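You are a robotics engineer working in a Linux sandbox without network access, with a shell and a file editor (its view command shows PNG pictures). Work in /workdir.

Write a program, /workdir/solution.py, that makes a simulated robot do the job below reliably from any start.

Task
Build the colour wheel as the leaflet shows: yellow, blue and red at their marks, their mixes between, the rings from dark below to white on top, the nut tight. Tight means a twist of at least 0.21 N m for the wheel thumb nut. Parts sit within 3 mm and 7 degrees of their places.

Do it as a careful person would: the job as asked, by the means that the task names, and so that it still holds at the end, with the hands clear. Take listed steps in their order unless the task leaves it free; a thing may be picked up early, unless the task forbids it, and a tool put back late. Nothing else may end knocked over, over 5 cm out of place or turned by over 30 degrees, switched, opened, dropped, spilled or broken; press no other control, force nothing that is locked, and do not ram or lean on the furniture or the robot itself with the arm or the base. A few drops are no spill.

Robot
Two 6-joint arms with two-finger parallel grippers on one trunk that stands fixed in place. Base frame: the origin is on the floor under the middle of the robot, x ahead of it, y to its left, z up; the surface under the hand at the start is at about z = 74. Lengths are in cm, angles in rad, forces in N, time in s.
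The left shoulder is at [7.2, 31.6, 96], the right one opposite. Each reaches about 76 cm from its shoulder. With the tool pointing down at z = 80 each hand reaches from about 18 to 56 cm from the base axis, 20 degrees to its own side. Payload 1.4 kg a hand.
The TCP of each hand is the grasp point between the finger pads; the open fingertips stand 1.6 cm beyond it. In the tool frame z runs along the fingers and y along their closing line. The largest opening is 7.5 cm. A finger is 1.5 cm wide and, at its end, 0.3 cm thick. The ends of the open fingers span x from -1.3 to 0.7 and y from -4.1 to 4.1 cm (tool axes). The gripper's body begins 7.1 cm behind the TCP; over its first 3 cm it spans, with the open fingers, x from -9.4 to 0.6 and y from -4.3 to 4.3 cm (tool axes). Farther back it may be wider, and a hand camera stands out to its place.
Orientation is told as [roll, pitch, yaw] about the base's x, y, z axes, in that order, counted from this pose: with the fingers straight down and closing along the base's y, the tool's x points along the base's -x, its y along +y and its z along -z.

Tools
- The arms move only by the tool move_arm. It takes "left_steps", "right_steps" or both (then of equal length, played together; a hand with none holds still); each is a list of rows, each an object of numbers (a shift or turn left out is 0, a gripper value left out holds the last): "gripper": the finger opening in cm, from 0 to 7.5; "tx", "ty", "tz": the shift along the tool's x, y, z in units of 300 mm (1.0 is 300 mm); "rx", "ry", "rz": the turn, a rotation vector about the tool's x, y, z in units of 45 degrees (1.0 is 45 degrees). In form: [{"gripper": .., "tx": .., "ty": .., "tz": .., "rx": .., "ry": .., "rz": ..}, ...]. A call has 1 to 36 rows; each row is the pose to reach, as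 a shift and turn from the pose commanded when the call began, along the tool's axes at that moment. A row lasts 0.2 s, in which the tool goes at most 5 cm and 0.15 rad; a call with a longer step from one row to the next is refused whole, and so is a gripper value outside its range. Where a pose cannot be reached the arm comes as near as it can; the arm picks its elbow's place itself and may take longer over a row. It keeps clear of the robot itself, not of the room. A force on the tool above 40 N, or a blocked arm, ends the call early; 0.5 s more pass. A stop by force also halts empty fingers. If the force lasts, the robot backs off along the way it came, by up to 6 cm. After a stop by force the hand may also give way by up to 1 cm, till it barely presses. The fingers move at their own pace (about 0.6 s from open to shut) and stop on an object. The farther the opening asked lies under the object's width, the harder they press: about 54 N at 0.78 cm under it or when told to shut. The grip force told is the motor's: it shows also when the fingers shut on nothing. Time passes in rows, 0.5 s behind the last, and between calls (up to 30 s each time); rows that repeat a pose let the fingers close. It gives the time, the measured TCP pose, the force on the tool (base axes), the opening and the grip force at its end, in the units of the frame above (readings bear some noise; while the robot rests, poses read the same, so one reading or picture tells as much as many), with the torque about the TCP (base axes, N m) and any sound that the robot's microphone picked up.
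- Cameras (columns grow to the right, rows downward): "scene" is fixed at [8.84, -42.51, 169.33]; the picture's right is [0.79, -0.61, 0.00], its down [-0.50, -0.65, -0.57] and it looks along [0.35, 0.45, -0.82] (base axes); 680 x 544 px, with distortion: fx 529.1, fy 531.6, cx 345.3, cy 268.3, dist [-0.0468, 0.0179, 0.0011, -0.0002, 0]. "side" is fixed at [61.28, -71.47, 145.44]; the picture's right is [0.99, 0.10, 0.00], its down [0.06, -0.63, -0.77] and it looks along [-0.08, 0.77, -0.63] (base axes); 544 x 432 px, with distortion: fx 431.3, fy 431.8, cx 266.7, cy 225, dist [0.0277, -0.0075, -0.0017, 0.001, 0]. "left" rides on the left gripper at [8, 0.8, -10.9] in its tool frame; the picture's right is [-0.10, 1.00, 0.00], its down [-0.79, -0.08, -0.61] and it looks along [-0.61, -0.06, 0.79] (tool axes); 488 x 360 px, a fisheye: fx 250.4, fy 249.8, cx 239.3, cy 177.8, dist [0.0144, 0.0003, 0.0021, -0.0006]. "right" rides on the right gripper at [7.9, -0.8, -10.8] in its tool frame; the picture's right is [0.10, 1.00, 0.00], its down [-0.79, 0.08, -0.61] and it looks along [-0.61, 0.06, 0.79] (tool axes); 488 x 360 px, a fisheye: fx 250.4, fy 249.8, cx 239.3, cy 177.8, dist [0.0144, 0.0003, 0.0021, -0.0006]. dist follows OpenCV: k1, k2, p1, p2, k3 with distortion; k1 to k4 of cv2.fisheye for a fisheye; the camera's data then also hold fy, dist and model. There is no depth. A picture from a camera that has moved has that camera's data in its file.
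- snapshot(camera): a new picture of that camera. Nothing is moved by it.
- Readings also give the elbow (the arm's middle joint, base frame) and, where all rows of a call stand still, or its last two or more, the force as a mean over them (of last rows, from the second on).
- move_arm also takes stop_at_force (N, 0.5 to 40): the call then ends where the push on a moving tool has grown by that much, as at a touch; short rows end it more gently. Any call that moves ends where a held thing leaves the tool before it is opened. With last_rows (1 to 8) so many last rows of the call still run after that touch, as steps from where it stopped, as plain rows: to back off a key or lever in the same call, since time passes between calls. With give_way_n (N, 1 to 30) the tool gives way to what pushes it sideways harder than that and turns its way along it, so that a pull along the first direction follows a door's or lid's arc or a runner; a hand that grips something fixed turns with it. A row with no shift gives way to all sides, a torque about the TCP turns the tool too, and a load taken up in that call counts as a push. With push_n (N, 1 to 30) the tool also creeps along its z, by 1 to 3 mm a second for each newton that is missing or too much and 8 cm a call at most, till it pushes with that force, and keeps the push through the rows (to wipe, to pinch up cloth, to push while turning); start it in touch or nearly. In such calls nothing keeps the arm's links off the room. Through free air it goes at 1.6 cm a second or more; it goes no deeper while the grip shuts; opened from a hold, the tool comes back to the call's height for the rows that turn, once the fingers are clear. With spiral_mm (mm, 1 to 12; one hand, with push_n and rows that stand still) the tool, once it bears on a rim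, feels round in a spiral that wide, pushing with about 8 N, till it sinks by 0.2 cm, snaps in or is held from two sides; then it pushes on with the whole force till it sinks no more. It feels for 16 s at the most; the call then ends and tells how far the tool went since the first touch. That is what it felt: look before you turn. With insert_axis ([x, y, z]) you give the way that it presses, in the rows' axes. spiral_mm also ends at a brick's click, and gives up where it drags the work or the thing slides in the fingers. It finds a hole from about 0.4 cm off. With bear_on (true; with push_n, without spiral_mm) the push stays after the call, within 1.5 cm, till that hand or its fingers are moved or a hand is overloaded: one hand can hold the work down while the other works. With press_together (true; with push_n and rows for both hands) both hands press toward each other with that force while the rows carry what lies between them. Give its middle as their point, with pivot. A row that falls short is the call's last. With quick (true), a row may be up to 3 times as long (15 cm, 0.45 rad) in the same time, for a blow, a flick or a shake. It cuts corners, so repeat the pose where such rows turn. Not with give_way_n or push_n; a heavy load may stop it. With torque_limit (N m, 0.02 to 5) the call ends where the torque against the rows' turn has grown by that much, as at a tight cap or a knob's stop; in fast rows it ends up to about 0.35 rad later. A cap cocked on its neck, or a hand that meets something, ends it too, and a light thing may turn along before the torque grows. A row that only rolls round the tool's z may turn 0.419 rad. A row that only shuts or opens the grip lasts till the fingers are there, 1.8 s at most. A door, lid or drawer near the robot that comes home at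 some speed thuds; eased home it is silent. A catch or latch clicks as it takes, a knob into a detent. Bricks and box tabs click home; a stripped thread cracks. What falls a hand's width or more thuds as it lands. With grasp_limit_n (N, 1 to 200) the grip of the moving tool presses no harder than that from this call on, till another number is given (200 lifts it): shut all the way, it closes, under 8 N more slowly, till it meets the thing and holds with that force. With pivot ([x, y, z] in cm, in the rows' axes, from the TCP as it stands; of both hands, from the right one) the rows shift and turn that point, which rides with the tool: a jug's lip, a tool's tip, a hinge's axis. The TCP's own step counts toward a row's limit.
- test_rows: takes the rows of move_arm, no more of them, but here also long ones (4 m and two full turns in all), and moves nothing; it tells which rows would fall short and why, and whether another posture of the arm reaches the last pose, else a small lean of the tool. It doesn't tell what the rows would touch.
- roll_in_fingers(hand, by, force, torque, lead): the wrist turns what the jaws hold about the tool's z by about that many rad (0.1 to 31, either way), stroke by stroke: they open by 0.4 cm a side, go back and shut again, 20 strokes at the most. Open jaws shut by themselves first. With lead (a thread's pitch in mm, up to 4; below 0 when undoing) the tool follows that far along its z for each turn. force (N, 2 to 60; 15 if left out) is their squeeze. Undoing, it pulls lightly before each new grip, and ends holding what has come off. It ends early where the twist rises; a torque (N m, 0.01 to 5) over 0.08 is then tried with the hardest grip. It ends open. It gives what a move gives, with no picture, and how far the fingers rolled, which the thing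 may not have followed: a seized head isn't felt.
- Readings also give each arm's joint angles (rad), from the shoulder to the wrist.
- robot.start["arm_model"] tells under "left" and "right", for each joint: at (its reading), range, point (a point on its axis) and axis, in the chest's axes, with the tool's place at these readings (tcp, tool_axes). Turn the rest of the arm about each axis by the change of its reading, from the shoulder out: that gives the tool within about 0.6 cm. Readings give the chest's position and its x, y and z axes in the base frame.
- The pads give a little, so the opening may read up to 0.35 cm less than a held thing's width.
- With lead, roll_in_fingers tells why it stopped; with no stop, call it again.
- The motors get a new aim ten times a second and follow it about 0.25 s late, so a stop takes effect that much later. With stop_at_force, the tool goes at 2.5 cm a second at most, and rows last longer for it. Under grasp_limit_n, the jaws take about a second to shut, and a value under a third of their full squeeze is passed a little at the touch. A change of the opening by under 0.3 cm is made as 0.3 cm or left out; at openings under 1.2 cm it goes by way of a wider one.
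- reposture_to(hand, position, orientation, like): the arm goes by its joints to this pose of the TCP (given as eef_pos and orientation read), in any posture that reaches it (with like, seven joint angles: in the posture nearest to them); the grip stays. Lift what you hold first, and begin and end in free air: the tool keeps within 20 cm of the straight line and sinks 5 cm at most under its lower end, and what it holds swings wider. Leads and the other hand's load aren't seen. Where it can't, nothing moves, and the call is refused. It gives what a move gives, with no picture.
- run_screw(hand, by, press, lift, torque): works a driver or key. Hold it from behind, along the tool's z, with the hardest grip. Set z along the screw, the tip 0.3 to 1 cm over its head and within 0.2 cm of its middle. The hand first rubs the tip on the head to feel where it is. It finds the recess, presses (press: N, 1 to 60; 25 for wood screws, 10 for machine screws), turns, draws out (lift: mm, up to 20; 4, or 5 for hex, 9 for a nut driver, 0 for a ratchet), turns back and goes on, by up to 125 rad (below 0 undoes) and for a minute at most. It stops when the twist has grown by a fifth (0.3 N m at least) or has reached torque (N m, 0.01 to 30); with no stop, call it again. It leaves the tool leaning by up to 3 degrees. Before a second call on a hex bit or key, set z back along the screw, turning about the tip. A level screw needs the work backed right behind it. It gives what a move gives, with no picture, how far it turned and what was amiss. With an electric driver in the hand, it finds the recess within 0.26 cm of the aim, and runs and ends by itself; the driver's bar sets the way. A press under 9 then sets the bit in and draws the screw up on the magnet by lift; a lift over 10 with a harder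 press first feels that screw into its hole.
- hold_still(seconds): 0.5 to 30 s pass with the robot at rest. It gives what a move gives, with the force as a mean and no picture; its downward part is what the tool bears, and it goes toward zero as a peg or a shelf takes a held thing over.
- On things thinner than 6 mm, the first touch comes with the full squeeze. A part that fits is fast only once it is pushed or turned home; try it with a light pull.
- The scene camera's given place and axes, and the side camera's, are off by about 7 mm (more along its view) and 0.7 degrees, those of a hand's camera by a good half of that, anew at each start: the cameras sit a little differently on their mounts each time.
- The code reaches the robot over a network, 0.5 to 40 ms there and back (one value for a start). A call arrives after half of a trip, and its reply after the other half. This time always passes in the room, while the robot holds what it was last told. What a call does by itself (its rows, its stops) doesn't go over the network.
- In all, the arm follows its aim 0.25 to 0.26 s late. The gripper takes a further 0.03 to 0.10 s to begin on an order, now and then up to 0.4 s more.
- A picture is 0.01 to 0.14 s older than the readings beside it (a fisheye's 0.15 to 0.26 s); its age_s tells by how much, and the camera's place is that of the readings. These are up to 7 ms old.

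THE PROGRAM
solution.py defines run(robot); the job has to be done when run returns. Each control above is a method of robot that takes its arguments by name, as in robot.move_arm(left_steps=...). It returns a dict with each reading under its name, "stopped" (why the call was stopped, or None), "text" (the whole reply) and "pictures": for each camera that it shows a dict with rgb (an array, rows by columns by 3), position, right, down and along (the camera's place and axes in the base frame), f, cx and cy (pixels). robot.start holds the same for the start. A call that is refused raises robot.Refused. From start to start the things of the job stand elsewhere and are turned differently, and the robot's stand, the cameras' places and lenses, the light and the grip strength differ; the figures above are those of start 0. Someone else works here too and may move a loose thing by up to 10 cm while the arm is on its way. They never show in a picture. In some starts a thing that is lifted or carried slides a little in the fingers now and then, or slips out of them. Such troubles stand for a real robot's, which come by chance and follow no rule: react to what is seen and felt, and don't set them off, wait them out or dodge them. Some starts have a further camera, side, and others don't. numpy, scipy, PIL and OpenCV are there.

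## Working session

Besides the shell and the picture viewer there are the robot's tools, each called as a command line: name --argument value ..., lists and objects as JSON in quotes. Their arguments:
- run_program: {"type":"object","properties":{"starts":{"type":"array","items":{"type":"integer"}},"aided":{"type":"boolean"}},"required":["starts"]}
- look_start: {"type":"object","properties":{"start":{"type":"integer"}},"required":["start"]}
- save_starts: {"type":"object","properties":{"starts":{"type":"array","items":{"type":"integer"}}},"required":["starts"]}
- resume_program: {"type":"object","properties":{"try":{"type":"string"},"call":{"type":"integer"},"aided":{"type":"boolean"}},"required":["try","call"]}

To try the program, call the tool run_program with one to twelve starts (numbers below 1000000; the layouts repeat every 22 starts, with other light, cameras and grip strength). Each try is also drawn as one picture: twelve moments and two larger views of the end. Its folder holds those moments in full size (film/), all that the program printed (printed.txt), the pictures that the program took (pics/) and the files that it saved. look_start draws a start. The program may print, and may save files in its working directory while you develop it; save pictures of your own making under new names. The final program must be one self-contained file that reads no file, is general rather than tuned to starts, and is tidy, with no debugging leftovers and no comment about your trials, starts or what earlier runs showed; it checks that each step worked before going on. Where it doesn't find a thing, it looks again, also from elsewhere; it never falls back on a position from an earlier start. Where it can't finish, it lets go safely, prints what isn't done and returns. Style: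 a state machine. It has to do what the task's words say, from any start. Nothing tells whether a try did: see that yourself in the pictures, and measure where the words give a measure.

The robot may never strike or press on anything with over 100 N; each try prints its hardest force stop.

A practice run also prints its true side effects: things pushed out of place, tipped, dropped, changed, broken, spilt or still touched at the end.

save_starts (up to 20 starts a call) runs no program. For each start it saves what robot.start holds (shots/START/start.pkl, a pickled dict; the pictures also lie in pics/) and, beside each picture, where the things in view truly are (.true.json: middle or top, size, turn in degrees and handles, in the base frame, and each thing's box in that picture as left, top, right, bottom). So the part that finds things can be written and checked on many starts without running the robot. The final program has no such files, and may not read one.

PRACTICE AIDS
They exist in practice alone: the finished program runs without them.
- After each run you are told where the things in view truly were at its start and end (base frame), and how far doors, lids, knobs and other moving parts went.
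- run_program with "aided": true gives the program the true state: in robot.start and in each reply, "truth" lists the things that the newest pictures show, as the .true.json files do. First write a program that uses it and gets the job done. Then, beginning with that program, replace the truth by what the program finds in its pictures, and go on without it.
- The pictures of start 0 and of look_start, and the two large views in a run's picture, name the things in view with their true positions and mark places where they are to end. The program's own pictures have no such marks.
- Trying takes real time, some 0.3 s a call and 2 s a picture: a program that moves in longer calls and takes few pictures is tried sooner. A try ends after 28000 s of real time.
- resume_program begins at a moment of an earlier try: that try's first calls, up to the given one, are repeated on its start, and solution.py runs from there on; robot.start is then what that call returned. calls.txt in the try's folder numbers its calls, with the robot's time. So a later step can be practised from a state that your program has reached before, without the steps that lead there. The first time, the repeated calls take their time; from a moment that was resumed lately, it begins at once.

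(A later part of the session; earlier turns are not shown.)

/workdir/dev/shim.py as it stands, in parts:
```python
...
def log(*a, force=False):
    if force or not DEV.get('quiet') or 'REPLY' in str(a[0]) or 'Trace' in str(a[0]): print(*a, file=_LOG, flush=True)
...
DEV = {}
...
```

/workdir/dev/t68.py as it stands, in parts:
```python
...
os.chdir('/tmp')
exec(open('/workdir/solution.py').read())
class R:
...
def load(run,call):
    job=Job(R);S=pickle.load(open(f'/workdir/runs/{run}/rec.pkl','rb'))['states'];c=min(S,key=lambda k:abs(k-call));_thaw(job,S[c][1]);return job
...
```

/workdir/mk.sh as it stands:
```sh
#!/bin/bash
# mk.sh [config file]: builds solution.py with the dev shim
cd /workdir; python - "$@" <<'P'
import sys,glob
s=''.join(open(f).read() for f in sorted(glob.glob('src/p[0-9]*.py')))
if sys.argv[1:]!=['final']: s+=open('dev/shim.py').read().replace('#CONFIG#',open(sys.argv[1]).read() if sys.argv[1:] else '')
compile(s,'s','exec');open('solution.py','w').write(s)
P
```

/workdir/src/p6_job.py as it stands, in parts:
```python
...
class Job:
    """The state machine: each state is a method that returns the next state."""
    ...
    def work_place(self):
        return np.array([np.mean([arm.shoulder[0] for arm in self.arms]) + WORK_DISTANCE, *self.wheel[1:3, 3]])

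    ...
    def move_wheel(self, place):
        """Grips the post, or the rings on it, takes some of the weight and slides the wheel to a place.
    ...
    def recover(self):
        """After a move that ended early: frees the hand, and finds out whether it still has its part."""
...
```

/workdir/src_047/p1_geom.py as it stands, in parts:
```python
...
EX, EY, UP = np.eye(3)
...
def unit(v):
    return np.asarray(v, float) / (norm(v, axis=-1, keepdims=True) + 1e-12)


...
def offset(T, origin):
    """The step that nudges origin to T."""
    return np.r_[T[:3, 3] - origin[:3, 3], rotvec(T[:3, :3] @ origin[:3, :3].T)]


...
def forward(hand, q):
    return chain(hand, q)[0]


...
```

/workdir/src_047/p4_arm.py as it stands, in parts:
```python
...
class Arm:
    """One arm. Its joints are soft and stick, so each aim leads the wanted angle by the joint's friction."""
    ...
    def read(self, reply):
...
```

```bash
cd /workdir; cat > dev/t69.py <<'P'
# last twists of the nut in each run
import sys,pickle,glob,numpy as np
for run in sorted(glob.glob('/workdir/runs/'+sys.argv[1])):
    d=pickle.load(open(run+'/rec.pkl','rb'))
    cm=[c for c in d['cmd'] if c['force'] is not None and np.allclose(c['force'],[0,0,-1])]
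    tw=np.array([c['reply'][c['hand']+'_torque'][2] for c in cm])
    print(run.split('/')[-1],cm[-1]['hand'],len(tw),'free median %.2f'%np.median(tw[:len(tw)//2]),'last',tw[-9:].round(2))
P
python dev/t69.py '048_*'; grep -n "S return_wheel" runs/048_start110/log.txt runs/048_start111/log.txt runs/048_start121/log.txt; awk '/S return_wheel/{f=1} f' runs/048_start110/log.txt | head -70
```

```text
048_start110 left 124 free median 0.07 last [0.07 0.1  0.09 0.05 0.11 0.14 0.32 0.42 0.47]
048_start111 left 123 free median 0.06 last [0.05 0.05 0.05 0.08 0.09 0.14 0.39 0.44 0.53]
048_start112 right 125 free median 0.05 last [0.03 0.06 0.07 0.06 0.09 0.1  0.33 0.42 0.43]
048_start113 left 127 free median 0.06 last [0.07 0.05 0.11 0.1  0.19 0.26 0.32 0.44 0.45]
048_start114 left 125 free median 0.06 last [0.04 0.05 0.07 0.08 0.11 0.12 0.39 0.45 0.49]
048_start115 left 128 free median 0.06 last [0.06 0.09 0.08 0.15 0.24 0.23 0.33 0.43 0.46]
048_start116 left 125 free median 0.06 last [0.08 0.06 0.06 0.13 0.12 0.3  0.34 0.44 0.5 ]
048_start117 left 123 free median 0.07 last [0.07 0.03 0.07 0.08 0.08 0.1  0.38 0.45 0.51]
048_start118 left 123 free median 0.05 last [0.08 0.05 0.05 0.06 0.1  0.09 0.33 0.42 0.46]
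048_start119 left 126 free median 0.05 last [0.07 0.07 0.18 0.23 0.31 0.4  0.39 0.5  0.55]
048_start120 right 126 free median 0.06 last [0.08 0.09 0.06 0.14 0.33 0.38 0.17 0.4  0.41]
048_start121 left 123 free median 0.06 last [0.04 0.09 0.1  0.06 0.07 0.12 0.3  0.44 0.43]
runs/048_start110/log.txt:1123:S return_wheel None c801 t2024 a1 
runs/048_start110/log.txt:1137:S return_wheel None c811 t2048 a3 
runs/048_start110/log.txt:1152:S return_wheel None c822 t2071 a5 
runs/048_start110/log.txt:1167:S return_wheel None c833 t2096 a7 
runs/048_start111/log.txt:1061:S return_wheel None c759 t1863 a1 
runs/048_start111/log.txt:1077:S return_wheel None c771 t1889 a3 
runs/048_start121/log.txt:1053:S return_wheel None c755 t1866 a1 
runs/048_start121/log.txt:1069:S return_wheel None c767 t1897 a3 
S return_wheel None c801 t2024 a1 
  c802 l n14 at [44.26 17.21 87.92] miss [-0.05 -0.19 -0.11  0.07  0.02 -0.28] op7.50 tw-0.07
   #248 wheel 0.60/336 [-0.07 -0.    0.16  0.15  0.33 -0.33] 
  c804 l n11 at [44.25 17.48 81.22] miss [-0.02  0.1   0.02  0.22  0.11  0.34] op7.50 tw-0.01
  c805 grip (0,) op4.31 53.9
  c806 l n6 at [44.6  17.72 81.29] miss [-1.97  0.37  0.09  1.79  4.95  0.37] F [12.   -0.18  6.  ] op4.31 tw0.32
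   #249 wheel 0.66/311 [-0.06  0.15  0.18 -0.04 -0.28  0.35] 
  REPLY move_arm stopped in row 11 (left hand): the arm was blocked (hand on something outside); the commanded pose is now the measured one []
  c808 l n8 at [46.99 18.08 81.25] miss [-1.87  0.85  0.05  1.56  5.71  0.81] F [11.98 -0.64  6.  ] op4.31 tw-0.04
S recover None c808 t2042 a2 
  c809 l n1 at [46.95 18.09 81.23] miss [-0.05  0.01 -0.02  0.04  0.12  0.  ] op4.31 tw0.01
  c810 grip (5.81,) op5.80 0.0
  c811 l n7 at [46.98 18.09 84.96] miss [ 0.04 -0.01 -0.27  0.01 -0.22 -0.13] op5.80 tw0.01
S choose None c811 t2048 a2 
S return_wheel None c811 t2048 a3 
  RESYNC left
  c813 l n13 at [46.99 18.04 88.02] miss [-0.02  0.01 -0.02  0.03  0.39  0.2 ] op7.50 tw-0.04
   #250 wheel 0.59/335 [-0.24 -0.17  0.13  0.17  0.38  0.67] 
  c815 l n11 at [46.76 17.94 80.95] miss [-0.04  0.08 -0.22  0.    0.02  0.35] op7.50 tw0.00
  c816 grip (0,) op4.31 53.8
  c817 l n5 at [47.02 17.98 81.1 ] miss [-2.07  0.37 -0.07  1.35  5.45  0.58] F [11.93 -1.26  6.  ] op4.31 tw0.30
   #251 wheel 0.68/316 [-0.04  0.    0.17 -0.16 -0.28  0.36] 
  REPLY move_arm stopped in row 11 (left hand): the arm was blocked (hand on something outside); the commanded pose is now the measured one []
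  c819 l n8 at [48.6  18.04 81.05] miss [-2.77  0.72 -0.12  1.75  7.38  0.07] F [11.9  -1.51  6.  ] op4.31 tw-0.13
S recover None c819 t2066 a4 
  c820 l n1 at [48.51 17.91 81.03] miss [-0.09 -0.13 -0.02 -0.02  0.14 -0.21] op4.31 tw-0.01
  c821 grip (5.81,) op5.80 0.1
  c822 l n7 at [48.69 17.98 84.82] miss [ 0.15 -0.05 -0.21 -0.02 -0.08 -0.  ] op5.80 tw0.05
S choose None c822 t2071 a4 
S return_wheel None c822 t2071 a5 
  RESYNC left
  c824 l n13 at [48.45 17.89 87.85] miss [-0.14 -0.12 -0.19 -0.01  0.31  0.01] op7.50 tw-0.03
   #252 wheel 0.59/334 [-0.2  -0.19  0.09  0.21  0.3  -0.78] 
  c826 l n11 at [48.48 17.77 81.25] miss [ 0.07 -0.03  0.12 -0.2   0.07  0.36] op7.50 tw0.00
  c827 grip (0,) op4.31 54.0
  c828 l n5 at [48.72 17.99 81.31] miss [-1.96  0.5   0.18  1.82  5.11  0.67] F [11.89 -1.64  6.  ] op4.31 tw0.29
   #253 wheel 0.68/310 [-0.03  0.06  0.19 -0.14 -0.28  0.48] 
  REPLY move_arm stopped in row 11 (left hand): the arm was blocked (hand on something outside); the commanded pose is now the measured one []
  c830 l n8 at [50.38 17.79 81.23] miss [-2.56  0.73  0.1   1.97  6.81  0.33] F [11.79 -2.25  6.  ] op4.31 tw0.00
S recover None c830 t2090 a6 
  c831 l n1 at [50.38 17.79 81.23] miss [0. 0. 0. 0. 0. 0.] op4.31 tw0.00
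  c832 grip (5.81,) op5.80 0.1
  c833 l n7 at [50.43 17.78 84.86] miss [ 0.09 -0.03 -0.36 -0.04 -0.14 -0.  ] op5.80 tw0.00
S choose None c833 t2096 a6 
S return_wheel None c833 t2096 a7 
  RESYNC left
  c835 l n13 at [50.37 17.84 88.04] miss [ 0.06  0.05 -0.    0.2  -0.16 -0.22] op7.50 tw0.01
   #254 wheel 0.58/318 [-0.08 -0.12  0.13  0.14  0.41 -0.63] 
  c837 l n11 at [50.28 17.76 81.25] miss [ 0.01  0.11  0.08  0.43 -0.1  -0.07] op7.50 tw-0.02
  c838 grip (0,) op4.31 53.7
  c839 l n5 at [50.55 17.74 81.39] miss [-1.95  0.5   0.22  2.01  4.87  0.01] F [11.8  -2.16  6.  ] op4.31 tw0.05
   #255 wheel 0.68/311 [-0.06  0.07  0.21  0.02 -0.32  0.51] 
  c841 l n8 at [51.59 17.49 81.4 ] miss [-2.99  0.77  0.23  2.29  7.17  0.09] F [11.64 -2.92  6.  ] op4.31 tw0.03
   #256 wheel 0.66/308 [-0.04  0.    0.2  -0.08 -0.49  0.09] 
  c843 l n8 at [52.4  17.35 81.39] miss [-3.26  0.9   0.22  2.3   8.07  0.25] F [11.64 -2.92  6.  ] op4.31 tw0.10
   #257 wheel 0.65/309 [-0.02 -0.    0.19 -0.19 -0.5   0.23] 
  c845 l n3 at [52.14 17.37 81.31] miss [-0.26  0.01 -0.08  0.1   0.62  0.07] op4.31 tw0.05
  c846 grip (7.5,) op7.50 0.0
  c847 l n12 at [52.18 17.5  88.73] miss [-0.06  0.13 -0.61  0.21  0.52  0.16] op7.50 tw0.04
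   #258 wheel 0.59/350 [-0.09 -0.04  0.2   0.2   0.15 -0.34] 
S choose None c848 t2127 a7 
S withdraw None c848 t2127 a8 
  c849 l n21 at [ 27.93  44.19 100.16] miss [-0.07  0.19  0.16  0.31 -0.16  0.19] op7.50 tw-0.03
END {'calls': 849, 'pics': 193, 't': 2133.5, 'states': 215, 'last': 192, 'inner': 0, 'ho': 577}
```

```bash
cd /workdir; ls runs/048_start110 runs/048_start110/film; tail -c 1500 runs/048_start110/calls.txt; ls dev/c4*.py; cat dev/c43.py dev/c42.py 2>/dev/null | head -40
```

```text
runs/048_start110:
calls.txt
film
film.png
log.txt
pics
printed.txt
rec.pkl
solution.py

runs/048_start110/film:
00_0s.png
01_61s.png
02_121s.png
03_191s.png
04_319s.png
05_511s.png
06_716s.png
07_945s.png
08_1157s.png
09_1432s.png
10_1771s.png
11_2133s.png
.2 s move_arm
783 1991.0 s move_arm
784 1992.5 s move_arm
785 1993.9 s move_arm
786 1995.2 s move_arm
787 1996.8 s move_arm
788 1996.8 s snapshot
789 2004.3 s move_arm
790 2005.8 s move_arm
791 2007.6 s move_arm
792 2009.0 s move_arm
793 2010.9 s move_arm
794 2012.3 s move_arm
795 2014.2 s move_arm
796 2015.6 s move_arm
797 2017.1 s move_arm
798 2017.2 s snapshot
799 2019.6 s move_arm
800 2021.2 s move_arm
801 2024.2 s move_arm
802 2028.9 s move_arm
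803 2029.0 s snapshot
804 2032.9 s move_arm
805 2034.7 s move_arm
806 2037.4 s move_arm
807 2037.5 s snapshot
808 2041.9 s move_arm
809 2043.2 s move_arm
810 2044.8 s move_arm
811 2047.5 s move_arm
812 2048.3 s reposture_to
813 2053.3 s move_arm
814 2053.3 s snapshot
815 2057.1 s move_arm
816 2058.6 s move_arm
817 2060.9 s move_arm
818 2061.0 s snapshot
819 2065.5 s move_arm
820 2066.9 s move_arm
821 2068.4 s move_arm
822 2071.2 s move_arm
823 2072.0 s reposture_to
824 2076.9 s move_arm
825 2077.0 s snapshot
826 2081.3 s move_arm
827 2083.1 s move_arm
828 2085.6 s move_arm
829 2085.7 s snapshot
830 2090.1 s move_arm
831 2091.4 s move_arm
832 2093.0 s move_arm
833 2095.8 s move_arm
834 2096.6 s reposture_to
835 2101.5 s move_arm
836 2101.6 s snapshot
837 2106.0 s move_arm
838 2107.7 s move_arm
839 2110.3 s move_arm
840 2110.3 s snapshot
841 2114.2 s move_arm
842 2114.2 s snapshot
843 2118.0 s move_arm
844 2118.1 s snapshot
845 2121.2 s move_arm
846 2122.8 s move_arm
847 2126.8 s move_arm
848 2126.8 s snapshot
849 2133.5 s move_arm
dev/c4.py
dev/c40.py
dev/c41.py
dev/c43.py
dev/c44.py
def _thread(self, seat, hover, entry, mode):
    arm = self.arm
    aimed = self.wheel @ raised(seat, hover) @ self.hold
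    self.travel(arm, raised(aimed, 2.5))
    senses, n = arm.senses(aimed), 0
    for tries in range(6):
        arm.settle(aimed, senses)
        seen = self.sight_seat(seat)
        miss = offset(seen @ shift(UP * hover) @ self.hold, arm.T)
        aimed = nudge(aimed, miss)
        if arm.solve(aimed)[1] < -0.7 or n == 3:
            break
        if norm(miss[:3]) > 0.6 or norm(miss[3:]) > 3 * DEG:
            continue
        n += 1
        hop = RANDOM.normal(0, 0.03 * tries, 3) * [1, 1, 0] + (0, 0.3, 0.5)[mode] * seen[:3, 0]
        lowered = shift(hop) @ raised(aimed, entry - hover)
        arm.settle(lowered, senses)
        for rub in (0, 1.0, 1.6):
            if self.height_over(seen) > entry + 0.12:
                way = unit((seen - self.held())[:3, 3] * [1, 1, 0] + 0.1 * seen[:3, 0])
                arm.slide(shift(rub * way) @ lowered, pace=0.25, force=-2.0 * UP, rest=2)
        if self.height_over(seen) < entry + 0.12:
            return seen
        arm.slide(raised(arm.T, 2))
    return None
def _test(s):
    for k in range(DEV['n']):
        mode = k % 3; log('TRIAL', mode)
        seat = _thread(s, s.part.seat, 2.2, 0.85, mode)
        log('RESULT', mode, seat is not None)
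        s.arm.slide(raised(s.arm.T, 3))
        s.travel(s.arm, shift(np.r_[RANDOM.uniform(-6, 2, 1), RANDOM.uniform(-6, 6, 1), 6]) @ s.arm.T)
    raise KeyboardInterrupt
Job.test = _test
DEV.update(resume=[('038_start17',307),('040_start50',281)], state='test', n=18)
```

```bash
cd /workdir; cat > dev/c45.py <<'P'
_slide = Arm.slide
def _s(self, goal, *a, **k):
    if DEV.get('FL') and 'force' in k:
        F, L = DEV['FL']; k['force'] = unit(k['force'] * [1, 1, 0]) * F + UP * L
    return _slide(self, goal, *a, **k)
Arm.slide = _s
def _go(s, place):
    for n in range(5):
        try:
            s.move_wheel(place); break
        except Interrupted:
            for a in s.arms: a.astray = True
            s.recover()
    return n
def _test(s):
    for FL in [(12, 9), (10, 10), (12, 6), (12, 11), (8, 11), (14, 9), (12, 9), (10, 10)]:
        DEV['FL'] = FL; log('TRIAL', FL); c = _N['calls']
        n = _go(s, s.home[:3, 3])
        log('RESULT', FL, 'stops', n, 'calls', _N['calls'] - c, offset(s.wheel, s.home) / _U)
        DEV['FL'] = (9, 6); log('BACK')
        n = _go(s, s.work_place())
        log('BACKED', n, offset(s.wheel, s.home) / _U)
    raise KeyboardInterrupt
Job.test = _test
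DEV.update(resume=('048_start110', 801), state='test', call=801)
P
./mk.sh dev/c45.py
```

```text
(no output)
```

resume_program --try "048_start110" --call 801

```text
start 110: the program ran to its end; ended at 3109 s after 510 calls; force stops 0; side effects: none; picture: runs/049_start110/film.png
truly, at the start (base frame, cm): wheel base middle [54.0, 16.0, 80.8], turned -90.0 degrees; yellow colour block middle [54.2, 51.3, 76.1], turned 60.0 degrees; lime colour block middle [45.1, -10.4, 76.1], turned -123.0 degrees; green colour block middle [44.3, 36.1, 76.1], turned -56.0 degrees; teal colour block middle [34.7, -8.3, 74.9], turned -139.0 degrees; blue colour block middle [35.8, 33.6, 74.9], turned 66.0 degrees; indigo colour block middle [46.8, -31.4, 74.9], turned 123.0 degrees; violet colour block middle [62.5, 34.2, 76.1], turned -42.0 degrees; magenta colour block middle [70.1, -5.7, 76.1], turned -76.0 degrees; red colour block middle [49.7, -1.9, 76.1], turned 168.0 degrees; vermilion colour block middle [72.4, 49.9, 75.8], turned 81.0 degrees; orange colour block middle [66.8, -25.0, 76.1], turned 55.0 degrees; amber colour block middle [37.5, 56.7, 75.5], turned -34.0 degrees; black tone ring middle [62.0, -4.0, 76.0], turned -90.0 degrees; umber tone ring middle [53.0, 36.0, 76.0], turned -90.0 degrees; ochre tone ring middle [54.1, -18.8, 76.0], turned -171.0 degrees
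truly, at the end (base frame, cm): wheel base middle [45.5, 16.2, 80.8], turned -103.0 degrees; yellow colour block middle [54.2, 14.2, 77.9], turned -103.0 degrees; lime colour block middle [51.5, 10.6, 77.9], turned -133.0 degrees; green colour block middle [48.0, 8.0, 77.9], turned -163.0 degrees; teal colour block middle [43.7, 8.2, 77.9], turned 168.0 degrees; blue colour block middle [39.5, 9.7, 77.9], turned 138.0 degrees; indigo colour block middle [37.8, 13.7, 77.9], turned 107.0 degrees; violet colour block middle [37.3, 18.1, 77.9], turned 78.0 degrees; magenta colour block middle [39.6, 21.7, 77.9], turned 47.0 degrees; red colour block middle [42.9, 24.6, 77.9], turned 17.0 degrees; vermilion colour block middle [47.4, 24.1, 77.9], turned -13.0 degrees; orange colour block middle [51.3, 22.4, 77.9], turned -42.0 degrees; amber colour block middle [53.3, 18.6, 77.9], turned -72.0 degrees; black tone ring middle [45.5, 16.2, 77.8], turned -86.0 degrees; umber tone ring middle [45.5, 16.2, 79.4], turned -120.0 degrees; ochre tone ring middle [45.5, 16.2, 81.0], turned -155.0 degrees
```

```bash
cd /workdir; grep -n "TRIAL\|RESULT\|BACK\|REPLY" runs/049_start110/log.txt | cut -c1-150; grep " F \[" runs/049_start110/log.txt | cut -c1-140 | head -70
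```

```text
1:TRIAL (12, 9)
9:  REPLY move_arm stopped in row 11 (left hand): the arm was blocked (hand on something outside); the commanded pose is now the measured one []
22:  REPLY move_arm stopped in row 11 (left hand): the arm was blocked (hand on something outside); the commanded pose is now the measured one []
35:  REPLY move_arm stopped in row 12 (left hand): the arm was blocked (hand on something outside); the commanded pose is now the measured one []
48:  REPLY move_arm stopped in row 9 (left hand): the arm was blocked (hand on something outside); the commanded pose is now the measured one []
63:RESULT (12, 9) stops 4 calls 53 [-0.62  0.04  0.    0.    0.   -1.8 ]
64:BACK
81:BACKED 0 [-9.    0.2   0.    0.    0.   -3.25]
82:TRIAL (10, 10)
89:  REPLY move_arm stopped in row 12 (left hand): the arm was blocked (hand on something outside); the commanded pose is now the measured one []
102:  REPLY move_arm stopped in row 12 (left hand): the arm was blocked (hand on something outside); the commanded pose is now the measured one []
115:  REPLY move_arm stopped in row 12 (left hand): the arm was blocked (hand on something outside); the commanded pose is now the measured one []
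128:  REPLY move_arm stopped in row 12 (left hand): the arm was blocked (hand on something outside); the commanded pose is now the measured one []
143:RESULT (10, 10) stops 4 calls 52 [-0.57  0.12  0.    0.    0.   -4.14]
144:BACK
161:BACKED 0 [-8.65  0.18  0.    0.    0.   -4.74]
162:TRIAL (12, 6)
169:  REPLY move_arm stopped in row 11 (left hand): the arm was blocked (hand on something outside); the commanded pose is now the measured one []
186:  REPLY move_arm stopped in row 12 (left hand): the arm was blocked (hand on something outside); the commanded pose is now the measured one []
201:RESULT (12, 6) stops 2 calls 34 [-0.35  0.06  0.    0.    0.   -5.51]
202:BACK
219:BACKED 0 [-8.86  0.11  0.    0.    0.   -6.56]
220:TRIAL (12, 11)
227:  REPLY move_arm stopped in row 11 (left hand): the arm was blocked (hand on something outside); the commanded pose is now the measured one []
240:  REPLY move_arm stopped in row 11 (left hand): the arm was blocked (hand on something outside); the commanded pose is now the measured one []
253:  REPLY move_arm stopped in row 11 (left hand): the arm was blocked (hand on something outside); the commanded pose is now the measured one []
268:RESULT (12, 11) stops 3 calls 41 [-0.62 -0.11  0.    0.    0.   -9.49]
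269:BACK
286:BACKED 0 [ -8.98  -0.09   0.     0.     0.   -11.55]
287:TRIAL (8, 11)
294:  REPLY move_arm stopped in row 11 (left hand): the arm was blocked (hand on something outside); the commanded pose is now the measured one []
307:  REPLY move_arm stopped in row 11 (left hand): the arm was blocked (hand on something outside); the commanded pose is now the measured one []
320:  REPLY move_arm stopped in row 12 (left hand): the arm was blocked (hand on something outside); the commanded pose is now the measured one []
333:  REPLY move_arm stopped in row 12 (left hand): the arm was blocked (hand on something outside); the commanded pose is now the measured one []
346:  REPLY move_arm stopped in row 11 (left hand): the arm was blocked (hand on something outside); the commanded pose is now the measured one []
352:RESULT (8, 11) stops 4 calls 54 [ -0.74   0.25   0.     0.     0.   -11.08]
353:BACK
371:BACKED 0 [ -9.15   0.27   0.     0.     0.   -12.37]
372:TRIAL (14, 9)
379:  REPLY move_arm stopped in row 11 (left hand): the arm was blocked (hand on something outside); the commanded pose is now the measured one []
392:  REPLY move_arm stopped in row 11 (left hand): the arm was blocked (hand on something outside); the commanded pose is now the measured one []
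405:  REPLY move_arm stopped in row 11 (left hand): the arm was blocked (hand on something outside); the commanded pose is now the measured one []
420:RESULT (14, 9) stops 3 calls 41 [ -0.65  -0.06   0.     0.     0.   -11.59]
421:BACK
438:BACKED 0 [ -8.89  -0.03   0.     0.     0.   -12.45]
439:TRIAL (12, 9)
446:  REPLY move_arm stopped in row 11 (left hand): the arm was blocked (hand on something outside); the commanded pose is now the measured one []
459:  REPLY move_arm stopped in row 11 (left hand): the arm was blocked (hand on something outside); the commanded pose is now the measured one []
472:  REPLY move_arm stopped in row 12 (left hand): the arm was blocked (hand on something outside); the commanded pose is now the measured one []
485:  REPLY move_arm stopped in row 9 (left hand): the arm was blocked (hand on something outside); the commanded pose is now the measured one []
502:RESULT (12, 9) stops 4 calls 54 [ -0.69   0.21   0.     0.     0.   -12.55]
503:BACK
520:BACKED 0 [ -9.09   0.26   0.     0.     0.   -13.42]
521:TRIAL (10, 10)
528:  REPLY move_arm stopped in row 11 (left hand): the arm was blocked (hand on something outside); the commanded pose is now the measured one []
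541:  REPLY move_arm stopped in row 11 (left hand): the arm was blocked (hand on something outside); the commanded pose is now the measured one []
554:  REPLY move_arm stopped in row 12 (left hand): the arm was blocked (hand on something outside); the commanded pose is now the measured one []
567:  REPLY move_arm stopped in row 12 (left hand): the arm was blocked (hand on something outside); the commanded pose is now the measured one []
582:RESULT (10, 10) stops 4 calls 52 [ -0.43   0.08   0.     0.     0.   -13.21]
583:BACK
600:BACKED 0 [ -8.42   0.13   0.     0.     0.   -13.72]
  c807 l n5 at [45.52 18.03 81.24] miss [-1.06  0.66  0.09  1.5   3.54  0.24] F [12.   -0.22  9.  ] op4.31 tw-0.01
  c809 l n7 at [47.49 18.13 81.22] miss [-1.38  0.99  0.08  1.84  4.49  0.53] F [11.93 -1.25  9.  ] op4.31 tw-0.15
  c818 l n5 at [48.14 18.13 81.25] miss [-1.55  0.46  0.08  1.43  4.49  0.23] F [11.87 -1.78  9.  ] op4.31 tw0.13
  c820 l n7 at [49.94 18.02 81.18] miss [-2.02  0.8   0.02  1.87  5.83  0.06] F [11.77 -2.32  9.  ] op4.31 tw-0.09
  c829 l n5 at [50.04 17.95 81.49] miss [-1.86  0.57  0.41  1.92  4.82  0.46] F [11.67 -2.8   9.  ] op4.31 tw0.05
  c831 l n8 at [51.63 17.55 81.35] miss [-2.48  0.79  0.27  1.83  6.13  0.65] F [11.56 -3.23  9.  ] op4.31 tw-0.12
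  c840 l n4 at [51.72 17.56 81.51] miss [-0.76  0.31  0.32  0.64  2.41  0.32] F [11.55 -3.26  9.  ] op4.28 tw0.10
  c842 l n5 at [51.94 17.24 81.43] miss [-1.42  0.31  0.25  1.21  4.01 -0.12] F [11.29 -4.06  9.  ] op4.28 tw0.14
  c859 l n6 at [50.92 17.19 81.47] miss [ 1.43 -0.13  0.24 -0.81 -3.6   0.69] F [-9.   -0.05  6.  ] op4.28 tw-0.03
  c861 l n7 at [48.42 17.05 81.45] miss [ 1.23 -0.3   0.21 -0.73 -3.21 -0.31] F [-9.    0.11  6.  ] op4.28 tw-0.05
  c863 l n7 at [46.02 17.16 81.39] miss [ 1.12 -0.31  0.16 -0.96 -2.8   0.29] F [-8.99  0.45  6.  ] op4.28 tw-0.01
  c865 l n7 at [43.57 17.32 81.44] miss [ 0.97 -0.27  0.21 -0.79 -2.83  0.24] F [-8.99  0.46  6.  ] op4.28 tw-0.02
  c875 l n6 at [44.1  17.7  81.17] miss [-1.8   0.36 -0.08  1.44  4.94 -0.26] F [10.  -0.1 10. ] op4.31 tw0.05
  c877 l n8 at [46.11 18.12 81.08] miss [-2.08  0.89 -0.17  1.7   5.73  0.08] F [ 9.99 -0.48 10.  ] op4.31 tw-0.01
  c886 l n5 at [46.3  18.19 81.14] miss [-1.96  0.46  0.05  1.7   4.98  0.2 ] F [ 9.94 -1.13 10.  ] op4.28 tw0.20
  c888 l n8 at [48.   18.22 81.08] miss [-2.54  0.82 -0.01  1.92  6.21  0.15] F [ 9.9  -1.43 10.  ] op4.28 tw-0.10
  c897 l n6 at [48.13 18.15 81.33] miss [-2.11  0.46  0.23  1.67  5.05  0.22] F [ 9.81 -1.97 10.  ] op4.28 tw0.09
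  c899 l n8 at [50.13 18.08 81.32] miss [-2.36  0.84  0.22  1.98  6.39  0.06] F [ 9.81 -1.96 10.  ] op4.28 tw-0.11
  c908 l n5 at [50.21 17.93 81.39] miss [-2.03  0.63  0.31  1.81  4.66  0.47] F [ 9.67 -2.56 10.  ] op4.28 tw0.09
  c910 l n8 at [52.01 17.52 81.35] miss [-2.44  0.87  0.27  1.8   5.9   0.63] F [ 9.59 -2.82 10.  ] op4.28 tw-0.06
  c927 l n5 at [51.11 17.26 81.41] miss [ 1.56 -0.23  0.26 -0.7  -3.48  0.46] F [-9.   -0.15  6.  ] op4.26 tw-0.09
  c929 l n7 at [48.43 17.15 81.39] miss [ 1.18 -0.38  0.24 -0.71 -2.97 -0.45] F [-9.    0.19  6.  ] op4.26 tw-0.03
  c931 l n7 at [45.93 17.35 81.35] miss [ 0.97 -0.32  0.2  -0.89 -2.78 -0.12] F [-8.99  0.51  6.  ] op4.26 tw-0.05
  c933 l n7 at [43.64 17.46 81.34] miss [ 0.99 -0.27  0.19 -0.8  -2.77  0.4 ] F [-9.    0.29  6.  ] op4.26 tw-0.03
  c943 l n6 at [44.04 17.72 81.29] miss [-2.13  0.29  0.16  1.72  5.54 -0.01] F [12.   -0.29  6.  ] op4.28 tw0.27
  c945 l n8 at [46.65 18.17 81.22] miss [-1.82  0.85  0.09  1.37  5.47  0.56] F [11.99 -0.55  6.  ] op4.28 tw-0.08
  c954 l n5 at [46.89 18.12 81.25] miss [-2.04  0.44  0.11  1.61  5.01  0.71] F [11.92 -1.39  6.  ] op4.28 tw0.28
  c956 l n8 at [48.74 17.99 81.26] miss [-2.46  0.67  0.12  1.68  6.36  0.09] F [11.86 -1.82  6.  ] op4.28 tw0.12
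  c958 l n9 at [50.43 17.68 81.32] miss [-3.03  0.79  0.18  2.15  7.37 -0.14] F [11.78 -2.27  6.  ] op4.28 tw0.01
  c960 l n9 at [52.28 17.48 81.28] miss [-3.32  1.01  0.15  2.68  8.33 -0.11] F [11.77 -2.32  6.  ] op4.28 tw-0.14
  c977 l n5 at [50.95 17.17 81.3 ] miss [ 1.27 -0.14  0.18 -1.   -3.2   0.42] F [-9.   -0.01  6.  ] op4.26 tw0.03
  c979 l n7 at [48.55 17.15 81.23] miss [ 1.17 -0.21  0.1  -0.71 -2.97  0.7 ] F [-9.    0.19  6.  ] op4.26 tw-0.05
  c981 l n7 at [45.7  17.1  81.21] miss [ 0.62 -0.34  0.09 -0.58 -2.08 -0.57] F [-8.99  0.3   6.  ] op4.26 tw-0.02
  c983 l n6 at [43.6  17.31 81.24] miss [ 0.75 -0.36  0.12 -1.18 -2.31  0.65] F [-8.95  0.93  6.  ] op4.26 tw0.00
  c993 l n6 at [45.08 18.21 81.23] miss [-0.89  0.88  0.04  1.65  3.67  0.11] F [12.  -0.1 11. ] op4.28 tw-0.01
  c995 l n7 at [46.63 18.32 81.14] miss [-1.62  1.27 -0.05  2.33  4.77  0.02] F [11.91 -1.48 11.  ] op4.26 tw-0.02
  c1004 l n5 at [47.83 18.58 81.36] miss [-0.94  0.73  0.15  1.91  3.03  0.55] F [11.84 -1.93 11.  ] op4.23 tw0.16
  c1006 l n7 at [49.66 18.18 81.31] miss [-1.32  0.95  0.11  2.12  3.44  0.29] F [11.56 -3.21 11.  ] op4.23 tw-0.14
  c1015 l n5 at [50.56 17.96 81.43] miss [-1.19  0.51  0.3   1.49  3.7   0.34] F [11.52 -3.36 11.  ] op4.23 tw0.09
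  c1017 l n7 at [51.95 17.1  81.28] miss [-1.87  0.37  0.15  1.21  4.47 -0.05] F [11.33 -3.96 11.  ] op4.23 tw0.08
  c1034 l n6 at [50.73 17.02 81.44] miss [ 1.27 -0.22  0.23 -0.52 -3.55  0.08] F [-9.   -0.16  6.  ] op4.23 tw-0.05
  c1036 l n7 at [48.32 16.94 81.41] miss [ 1.16 -0.35  0.19 -0.61 -3.07 -0.93] F [-9.    0.19  6.  ] op4.23 tw-0.02
  c1038 l n7 at [45.95 17.12 81.41] miss [ 1.09 -0.28  0.2  -0.74 -2.86 -0.02] F [-8.99  0.44  6.  ] op4.23 tw-0.20
  c1040 l n7 at [43.38 17.09 81.38] miss [ 0.82 -0.35  0.16 -0.59 -2.72 -1.07] F [-9.    0.17  6.  ] op4.23 tw-0.05
  c1050 l n5 at [44.21 17.77 81.21] miss [-1.51  0.57  0.08  1.67  4.25 -0.12] F [ 8.    0.09 11.  ] op4.23 tw0.06
  c1052 l n7 at [45.86 18.02 81.14] miss [-2.15  0.96  0.01  2.14  5.51  0.13] F [ 7.99 -0.45 11.  ] op4.23 tw-0.10
  c1061 l n5 at [45.82 18.05 81.23] miss [-2.09  0.43  0.11  1.92  4.78 -0.29] F [ 7.98 -0.63 11.  ] op4.23 tw0.16
  c1063 l n8 at [47.73 18.18 81.19] miss [-2.47  0.82  0.06  1.9   6.09  0.04] F [ 7.95 -0.87 11.  ] op4.23 tw-0.15
  c1072 l n5 at [47.91 18.09 81.38] miss [-2.02  0.45  0.22  1.84  4.92 -0.27] F [ 7.91 -1.22 11.  ] op4.20 tw0.13
  c1074 l n8 at [49.38 18.01 81.31] miss [-2.83  0.77  0.14  1.86  6.39 -0.35] F [ 7.88 -1.38 11.  ] op4.20 tw-0.08
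  c1083 l n5 at [49.21 17.96 81.28] miss [-2.14  0.49  0.14  1.55  4.99  0.22] F [ 7.84 -1.57 11.  ] op4.23 tw0.03
  c1085 l n8 at [50.93 17.78 81.3 ] miss [-2.68  0.77  0.16  1.84  6.42  0.04] F [ 7.84 -1.59 11.  ] op4.20 tw-0.09
  c1094 l n5 at [50.97 17.75 81.35] miss [-1.53  0.51  0.26  1.62  3.81 -0.36] F [ 7.84 -1.59 11.  ] op4.20 tw-0.02
  c1096 l n7 at [51.75 17.53 81.36] miss [-2.26  0.75  0.27  1.44  5.41  0.21] F [ 7.65 -2.34 11.  ] op4.20 tw-0.19
  c1105 l n5 at [50.68 17.33 81.26] miss [ 1.37 -0.13  0.15 -0.62 -3.32  0.01] F [-9.    0.04  6.  ] op4.23 tw-0.14
  c1107 l n7 at [48.   17.18 81.25] miss [ 0.99 -0.35  0.14 -0.41 -2.73 -0.82] F [-9.    0.24  6.  ] op4.23 tw-0.06
  c1109 l n7 at [45.68 17.41 81.32] miss [ 0.96 -0.29  0.21 -0.58 -2.69 -0.15] F [-8.97  0.73  6.  ] op4.23 tw-0.10
  c1111 l n7 at [43.34 17.48 81.3 ] miss [ 0.84 -0.35  0.2  -0.43 -2.5  -1.07] F [-8.99  0.47  6.  ] op4.23 tw-0.13
  c1121 l n5 at [44.7  18.28 81.32] miss [-0.92  0.78  0.19  1.47  2.83  0.04] F [13.99 -0.49  9.  ] op4.23 tw0.02
  c1123 l n7 at [46.65 18.4  81.3 ] miss [-1.26  1.19  0.17  2.02  4.05  0.22] F [13.89 -1.76  9.  ] op4.23 tw-0.12
  c1132 l n6 at [47.39 18.47 81.36] miss [-1.32  0.66  0.19  1.91  3.71  0.16] F [13.85 -2.06  9.  ] op4.23 tw0.13
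  c1134 l n7 at [49.28 18.13 81.26] miss [-1.68  0.83  0.09  1.81  4.6   0.01] F [13.65 -3.12  9.  ] op4.23 tw-0.11
  c1143 l n5 at [50.26 17.9  81.43] miss [-1.24  0.44  0.31  1.29  3.5   0.37] F [13.68 -3.    9.  ] op4.23 tw0.01
  c1145 l n7 at [51.99 17.25 81.36] miss [-1.72  0.41  0.24  0.9   4.73  0.4 ] F [13.5  -3.71  9.  ] op4.20 tw-0.14
  c1162 l n5 at [50.84 17.09 81.37] miss [ 1.32 -0.11  0.19 -0.6  -3.55  0.25] F [-9.   -0.03  6.  ] op4.23 tw-0.13
  c1164 l n7 at [48.33 17.   81.32] miss [ 1.1  -0.23  0.15 -0.48 -2.87 -0.47] F [-9.    0.14  6.  ] op4.23 tw-0.01
  c1166 l n7 at [45.56 17.16 81.33] miss [ 0.64 -0.18  0.15 -0.58 -2.5   0.4 ] F [-8.99  0.4   6.  ] op4.23 tw-0.06
  c1168 l n6 at [43.59 17.09 81.32] miss [ 0.72 -0.31  0.14 -0.14 -2.22 -0.63] F [-9.    0.24  6.  ] op4.23 tw-0.02
  c1178 l n5 at [44.7  18.07 81.33] miss [-1.16  0.84  0.14  1.56  3.54  0.01] F [12.    0.09  9.  ] op4.23 tw0.05
  c1180 l n7 at [46.5  18.2  81.21] miss [-1.66  1.19  0.01  2.29  4.94  0.24] F [11.95 -1.15  9.  ] op4.23 tw-0.10
```

```bash
cd /workdir; ls -l --time-style=full-iso runs/049_start110 | head; python - <<'P'
import pickle,numpy as np
exec(open('/workdir/dev/base.py').read())
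D=pickle.load(open('/workdir/runs/049_start110/rec.pkl','rb'))
prev=None
for c in D['cmd'][:140]:
    h=c['hand'];r=c['reply'];p=np.array(r[h+'_eef_pos'])
    if c['force'] is not None:
        print(c['call'],'ff',np.round(c['force'],0),'n',len(c['path']),'moved',(p-prev).round(1),'F',np.array(r[h+'_ft_force']),'lag',offset(forward(h,c['aim']),forward(h,c['q']))[:3].round(1),'stopped' if r['stopped'] else '')
    prev=p
P
```

```text
total 38136
-rw-r--r-- 1 agent agent    28777 1970-01-01 00:00:00.000000000 +0000 calls.txt
drwxr-xr-x 2 agent agent     4096 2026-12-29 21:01:29.870136906 +0000 film
-rw-r--r-- 1 agent agent  1375938 1970-01-01 00:00:00.000000000 +0000 film.png
-rw-r--r-- 1 agent agent    43766 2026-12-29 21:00:42.978135192 +0000 log.txt
drwxr-xr-x 2 agent agent    12288 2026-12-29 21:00:42.099507980 +0000 pics
-rw-r--r-- 1 agent agent        0 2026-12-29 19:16:00.957790225 +0000 printed.txt
-rw-r--r-- 1 agent agent 37462677 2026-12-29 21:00:44.538135249 +0000 rec.pkl
-rw-r--r-- 1 agent agent   110142 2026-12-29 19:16:00.631395924 +0000 solution.py
807 ff [12. -0.  9.] n 5 moved [1.4 0.5 0.3] F [ -8.7  -1.7 -10.6] lag [ 7.1 -0.1  6.6] 
809 ff [12. -1.  9.] n 7 moved [ 1.8 -0.  -0.2] F [-1.9 -0.1  0.9] lag [0. 0. 0.] stopped
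818 ff [12. -2.  9.] n 5 moved [1.  0.4 0.3] F [ -8.    0.5 -10.3] lag [ 7.4 -0.7  7.2] 
820 ff [12. -2.  9.] n 7 moved [ 1.6 -0.3 -0.2] F [-0.3 -0.2  1.5] lag [0. 0. 0.] stopped
829 ff [12. -3.  9.] n 5 moved [0.5 0.2 0.3] F [-11.6   1.4  -8.7] lag [ 7.4 -1.5  7.2] 
831 ff [12. -3.  9.] n 8 moved [ 1.5 -0.4 -0.2] F [-1.1 -0.2  2.8] lag [0. 0. 0.] stopped
840 ff [12. -3.  9.] n 4 moved [ 0.2 -0.1  0.4] F [ -7.3   0.  -11.9] lag [ 6.  -1.9  7.3] 
842 ff [11. -4.  9.] n 5 moved [ 0.1 -0.3 -0.2] F [ 0.4 -1.1  0.2] lag [0. 0. 0.] stopped
859 ff [-9. -0.  6.] n 6 moved [-1.2 -0.5  0.2] F [12.3  0.  -5.4] lag [-2.6 -1.5  0.7] 
861 ff [-9.  0.  6.] n 7 moved [-2.5 -0.2 -0.1] F [11.3  0.3 -6.1] lag [-3.7 -1.3 -0.1] 
863 ff [-9.  0.  6.] n 7 moved [-2.3  0.2  0. ] F [10.3  0.3 -7.3] lag [-3.5 -0.4 -0.2] 
865 ff [-9.  0.  6.] n 7 moved [-2.5  0.2 -0. ] F [ 9.4 -0.5 -8.1] lag [-3.4 -0.4 -0.4] 
875 ff [10. -0. 10.] n 6 moved [0.7 0.3 0.2] F [-8.3 -2.4 -9.7] lag [7.5 0.1 6.5] 
877 ff [10. -0. 10.] n 8 moved [ 1.9  0.2 -0.2] F [ 0.1 -0.2  0.8] lag [0. 0. 0.] stopped
886 ff [10. -1. 10.] n 5 moved [0.7 0.5 0.3] F [-11.1  -1.3  -9.3] lag [ 7.5 -0.6  6.7] 
888 ff [10. -1. 10.] n 8 moved [ 1.6 -0.1 -0.2] F [-1.9  0.   3.9] lag [0. 0. 0.] stopped
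897 ff [10. -2. 10.] n 6 moved [0.5 0.3 0.3] F [-12.1  -0.2  -7.8] lag [ 7.7 -0.5  6.9] 
899 ff [10. -2. 10.] n 8 moved [ 1.8 -0.4 -0.2] F [-0.9 -1.   2.2] lag [0. 0. 0.] stopped
908 ff [10. -3. 10.] n 5 moved [0.4 0.2 0.3] F [-11.6   1.4  -8.5] lag [ 7.2 -1.7  7.1] 
910 ff [10. -3. 10.] n 8 moved [ 1.6 -0.5 -0.2] F [-0.8 -2.   1.9] lag [0. 0. 0.] stopped
927 ff [-9. -0.  6.] n 5 moved [-0.8 -0.4  0.2] F [12.1  0.8 -5.7] lag [-2.7 -1.4  0.6] 
929 ff [-9.  0.  6.] n 7 moved [-2.7 -0.1 -0.1] F [10.9 -0.3 -6.4] lag [-3.7 -1.1 -0.1] 
931 ff [-9.  1.  6.] n 7 moved [-2.5  0.2 -0. ] F [11.6 -0.7 -6.8] lag [-3.3 -0.4 -0.3] 
933 ff [-9.  0.  6.] n 7 moved [-2.2  0.1 -0. ] F [10.7 -0.8 -8. ] lag [-3.4 -0.4 -0.4] 
943 ff [12. -0.  6.] n 6 moved [0.5 0.2 0.2] F [-13.1  -1.7  -2.1] lag [7.6 0.4 5.3] 
945 ff [12. -1.  6.] n 8 moved [ 2.5  0.2 -0.1] F [-0.7 -0.3  2.4] lag [0. 0. 0.] stopped
954 ff [12. -1.  6.] n 5 moved [0.5 0.4 0.2] F [-12.9  -0.7  -3.2] lag [ 7.3 -0.3  5.6] 
956 ff [12. -2.  6.] n 8 moved [ 1.8 -0.1  0. ] F [-15.2   1.9  -0.7] lag [ 8.5 -0.9  6.7] 
958 ff [12. -2.  6.] n 9 moved [ 1.8 -0.2  0. ] F [-15.5   2.3  -1.6] lag [ 9.  -0.8  6.9] 
960 ff [12. -2.  6.] n 9 moved [ 1.6 -0.4 -0.1] F [-0.5 -0.7  4.3] lag [0. 0. 0.] stopped
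977 ff [-9. -0.  6.] n 5 moved [-1.2 -0.3  0.2] F [11.5  0.9 -5.5] lag [-2.6 -1.7  0.7] 
979 ff [-9.  0.  6.] n 7 moved [-2.3  0.  -0.1] F [11.7  0.5 -7.7] lag [-3.6 -0.7 -0.1] 
981 ff [-9.  0.  6.] n 7 moved [-2.9 -0.  -0. ] F [10.3  1.1 -6.5] lag [-3.3 -1.  -0.2] 
983 ff [-9.  1.  6.] n 6 moved [-2.1  0.2 -0. ] F [10.8 -0.5 -7.8] lag [-3.2  0.  -0.4] 
993 ff [12. -0. 11.] n 6 moved [1.7 0.9 0.3] F [ -6.6  -1.3 -14.9] lag [ 7.4 -0.4  7.5] 
995 ff [12. -1. 11.] n 7 moved [ 1.4 -0.  -0.2] F [ 0.5 -1.4  0.3] lag [0. 0. 0.] stopped
1004 ff [12. -2. 11.] n 5 moved [1.6 0.5 0.4] F [ -6.7  -0.9 -14.3] lag [ 7.2 -1.2  7.9] 
1006 ff [12. -3. 11.] n 7 moved [ 1.7 -0.5 -0.2] F [ 1.8 -0.6  0.5] lag [0. 0. 0.] stopped
1015 ff [12. -3. 11.] n 5 moved [1.1 0.1 0.4] F [ -7.8   0.4 -12.3] lag [ 7.  -1.9  8.3] 
1017 ff [11. -4. 11.] n 7 moved [ 1.3 -0.9 -0.3] F [ 1.  -1.2 -0.9] lag [0. 0. 0.] stopped
1034 ff [-9. -0.  6.] n 6 moved [-1.3 -0.5  0.3] F [12.5 -0.1 -5.1] lag [-2.4 -1.4  0.7] 
1036 ff [-9.  0.  6.] n 7 moved [-2.5 -0.1 -0.1] F [12.1 -0.7 -6.6] lag [-3.8 -1.2 -0.1] 
1038 ff [-9.  0.  6.] n 7 moved [-2.3  0.2 -0. ] F [10.6 -0.4 -6.8] lag [-3.5 -0.4 -0.3] 
1040 ff [-9.  0.  6.] n 7 moved [-2.6  0.  -0. ] F [11.3 -0.2 -7.5] lag [-3.6 -1.  -0.4] 
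1050 ff [ 8.  0. 11.] n 5 moved [0.9 0.7 0.2] F [ -8.1  -1.6 -10.5] lag [ 6.9 -0.4  6.1] 
1052 ff [ 8. -0. 11.] n 7 moved [ 1.5  0.1 -0.2] F [-0.6 -0.3  3.1] lag [0. 0. 0.] stopped
1061 ff [ 8. -1. 11.] n 5 moved [0.4 0.3 0.2] F [-10.8  -0.3  -8.3] lag [ 7.3 -0.6  6.4] 
1063 ff [ 8. -1. 11.] n 8 moved [ 1.7  0.  -0.2] F [0.3 0.4 4.6] lag [0. 0. 0.] stopped
```

```bash
cd /workdir; grep -l Traceback runs/0[34]*/log.txt; ./mk.sh final; python -m pyflakes solution.py 2>&1 | head; python - <<'P'
import ast,re,collections
src=open('/workdir/solution.py').read(); tree=ast.parse(src)
words=collections.Counter(re.findall(r'[A-Za-z_]\w*',re.sub(r'""".*?"""|#.*?$','',src,flags=re.S|re.M)))
for n in ast.walk(tree):
    if isinstance(n,(ast.FunctionDef,ast.ClassDef)) and words[n.name]<2: print('unused def',n.name)
    if isinstance(n,ast.Name) and isinstance(n.ctx,ast.Store) and words[n.id]<2: print('unused name',n.id)
    if isinstance(n,ast.Attribute) and isinstance(n.ctx,ast.Store) and words[n.attr]<2: print('unused attr',n.attr)
    if isinstance(n,ast.FunctionDef):
        names={m.id for m in ast.walk(n) if isinstance(m,ast.Name) and isinstance(m.ctx,ast.Load)}
        for a in n.args.args:
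            if a.arg not in names and a.arg!='self': print('unused arg',n.name,a.arg)
        for m in ast.walk(n):
            if isinstance(m,ast.Name) and isinstance(m.ctx,ast.Store) and m.id not in names and m.id!='_': print('unused local',n.name,m.id)
        if n.args.defaults: print('   defaults',n.name,[a.arg for a in n.args.args[-len(n.args.defaults):]])
P
grep -n "\.count\b\|Fit(" solution.py; grep -n "twist=" solution.py; wc solution.py
```

```text
python3.13: No module named pyflakes
   defaults pose ['R', 'p']
   defaults tool_axes ['roll']
   defaults edge ['left', 'right', 'colour']
   defaults loop ['up', 'colour']
   defaults prism ['kind', 'top']
   defaults refine ['prior', 'reaches']
   defaults search ['pivot', 'blur', 'tries']
   defaults track_part ['rounds']
   defaults candidates ['count']
   defaults facing ['roll']
   defaults pinch ['along', 'gap']
   defaults strain ['rise']
   defaults free_opening ['spares']
   defaults seating ['play']
   defaults picks ['shunned']
   defaults __init__ ['solids']
unused def __add__
   defaults __init__ ['colour']
   defaults height ['margin']
   defaults inside ['margin']
   defaults command ['opening']
   defaults follow ['opening', 'force', 'twist', 'rest']
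   defaults travel ['opening']
   defaults slide ['pace', 'start']
   defaults settle ['rise']
   defaults grip ['squeeze']
   defaults look ['masked']
   defaults height ['wide']
   defaults headroom ['wide']
   defaults relief ['without']
   defaults travel ['opening']
   defaults look_at ['variant']
   defaults thread ['sweep']
480:            return Fit(T, 0.0, 0)
494:    return Fit(T, agreed @ counted / max(counted.sum(), 8), int((agreed > 0.3).sum()))
680:    best, yaws = Fit(None, 0.0, 0), np.arange(0, 360, 2) * DEG
1530:        fit = Fit(inv(self.hold), 0.45, 0)
904:    def follow(self, path, opening=None, force=(0, 0, 0), twist=(0, 0, 0), rest=3, **options):
  2026  13034 100154 solution.py
```

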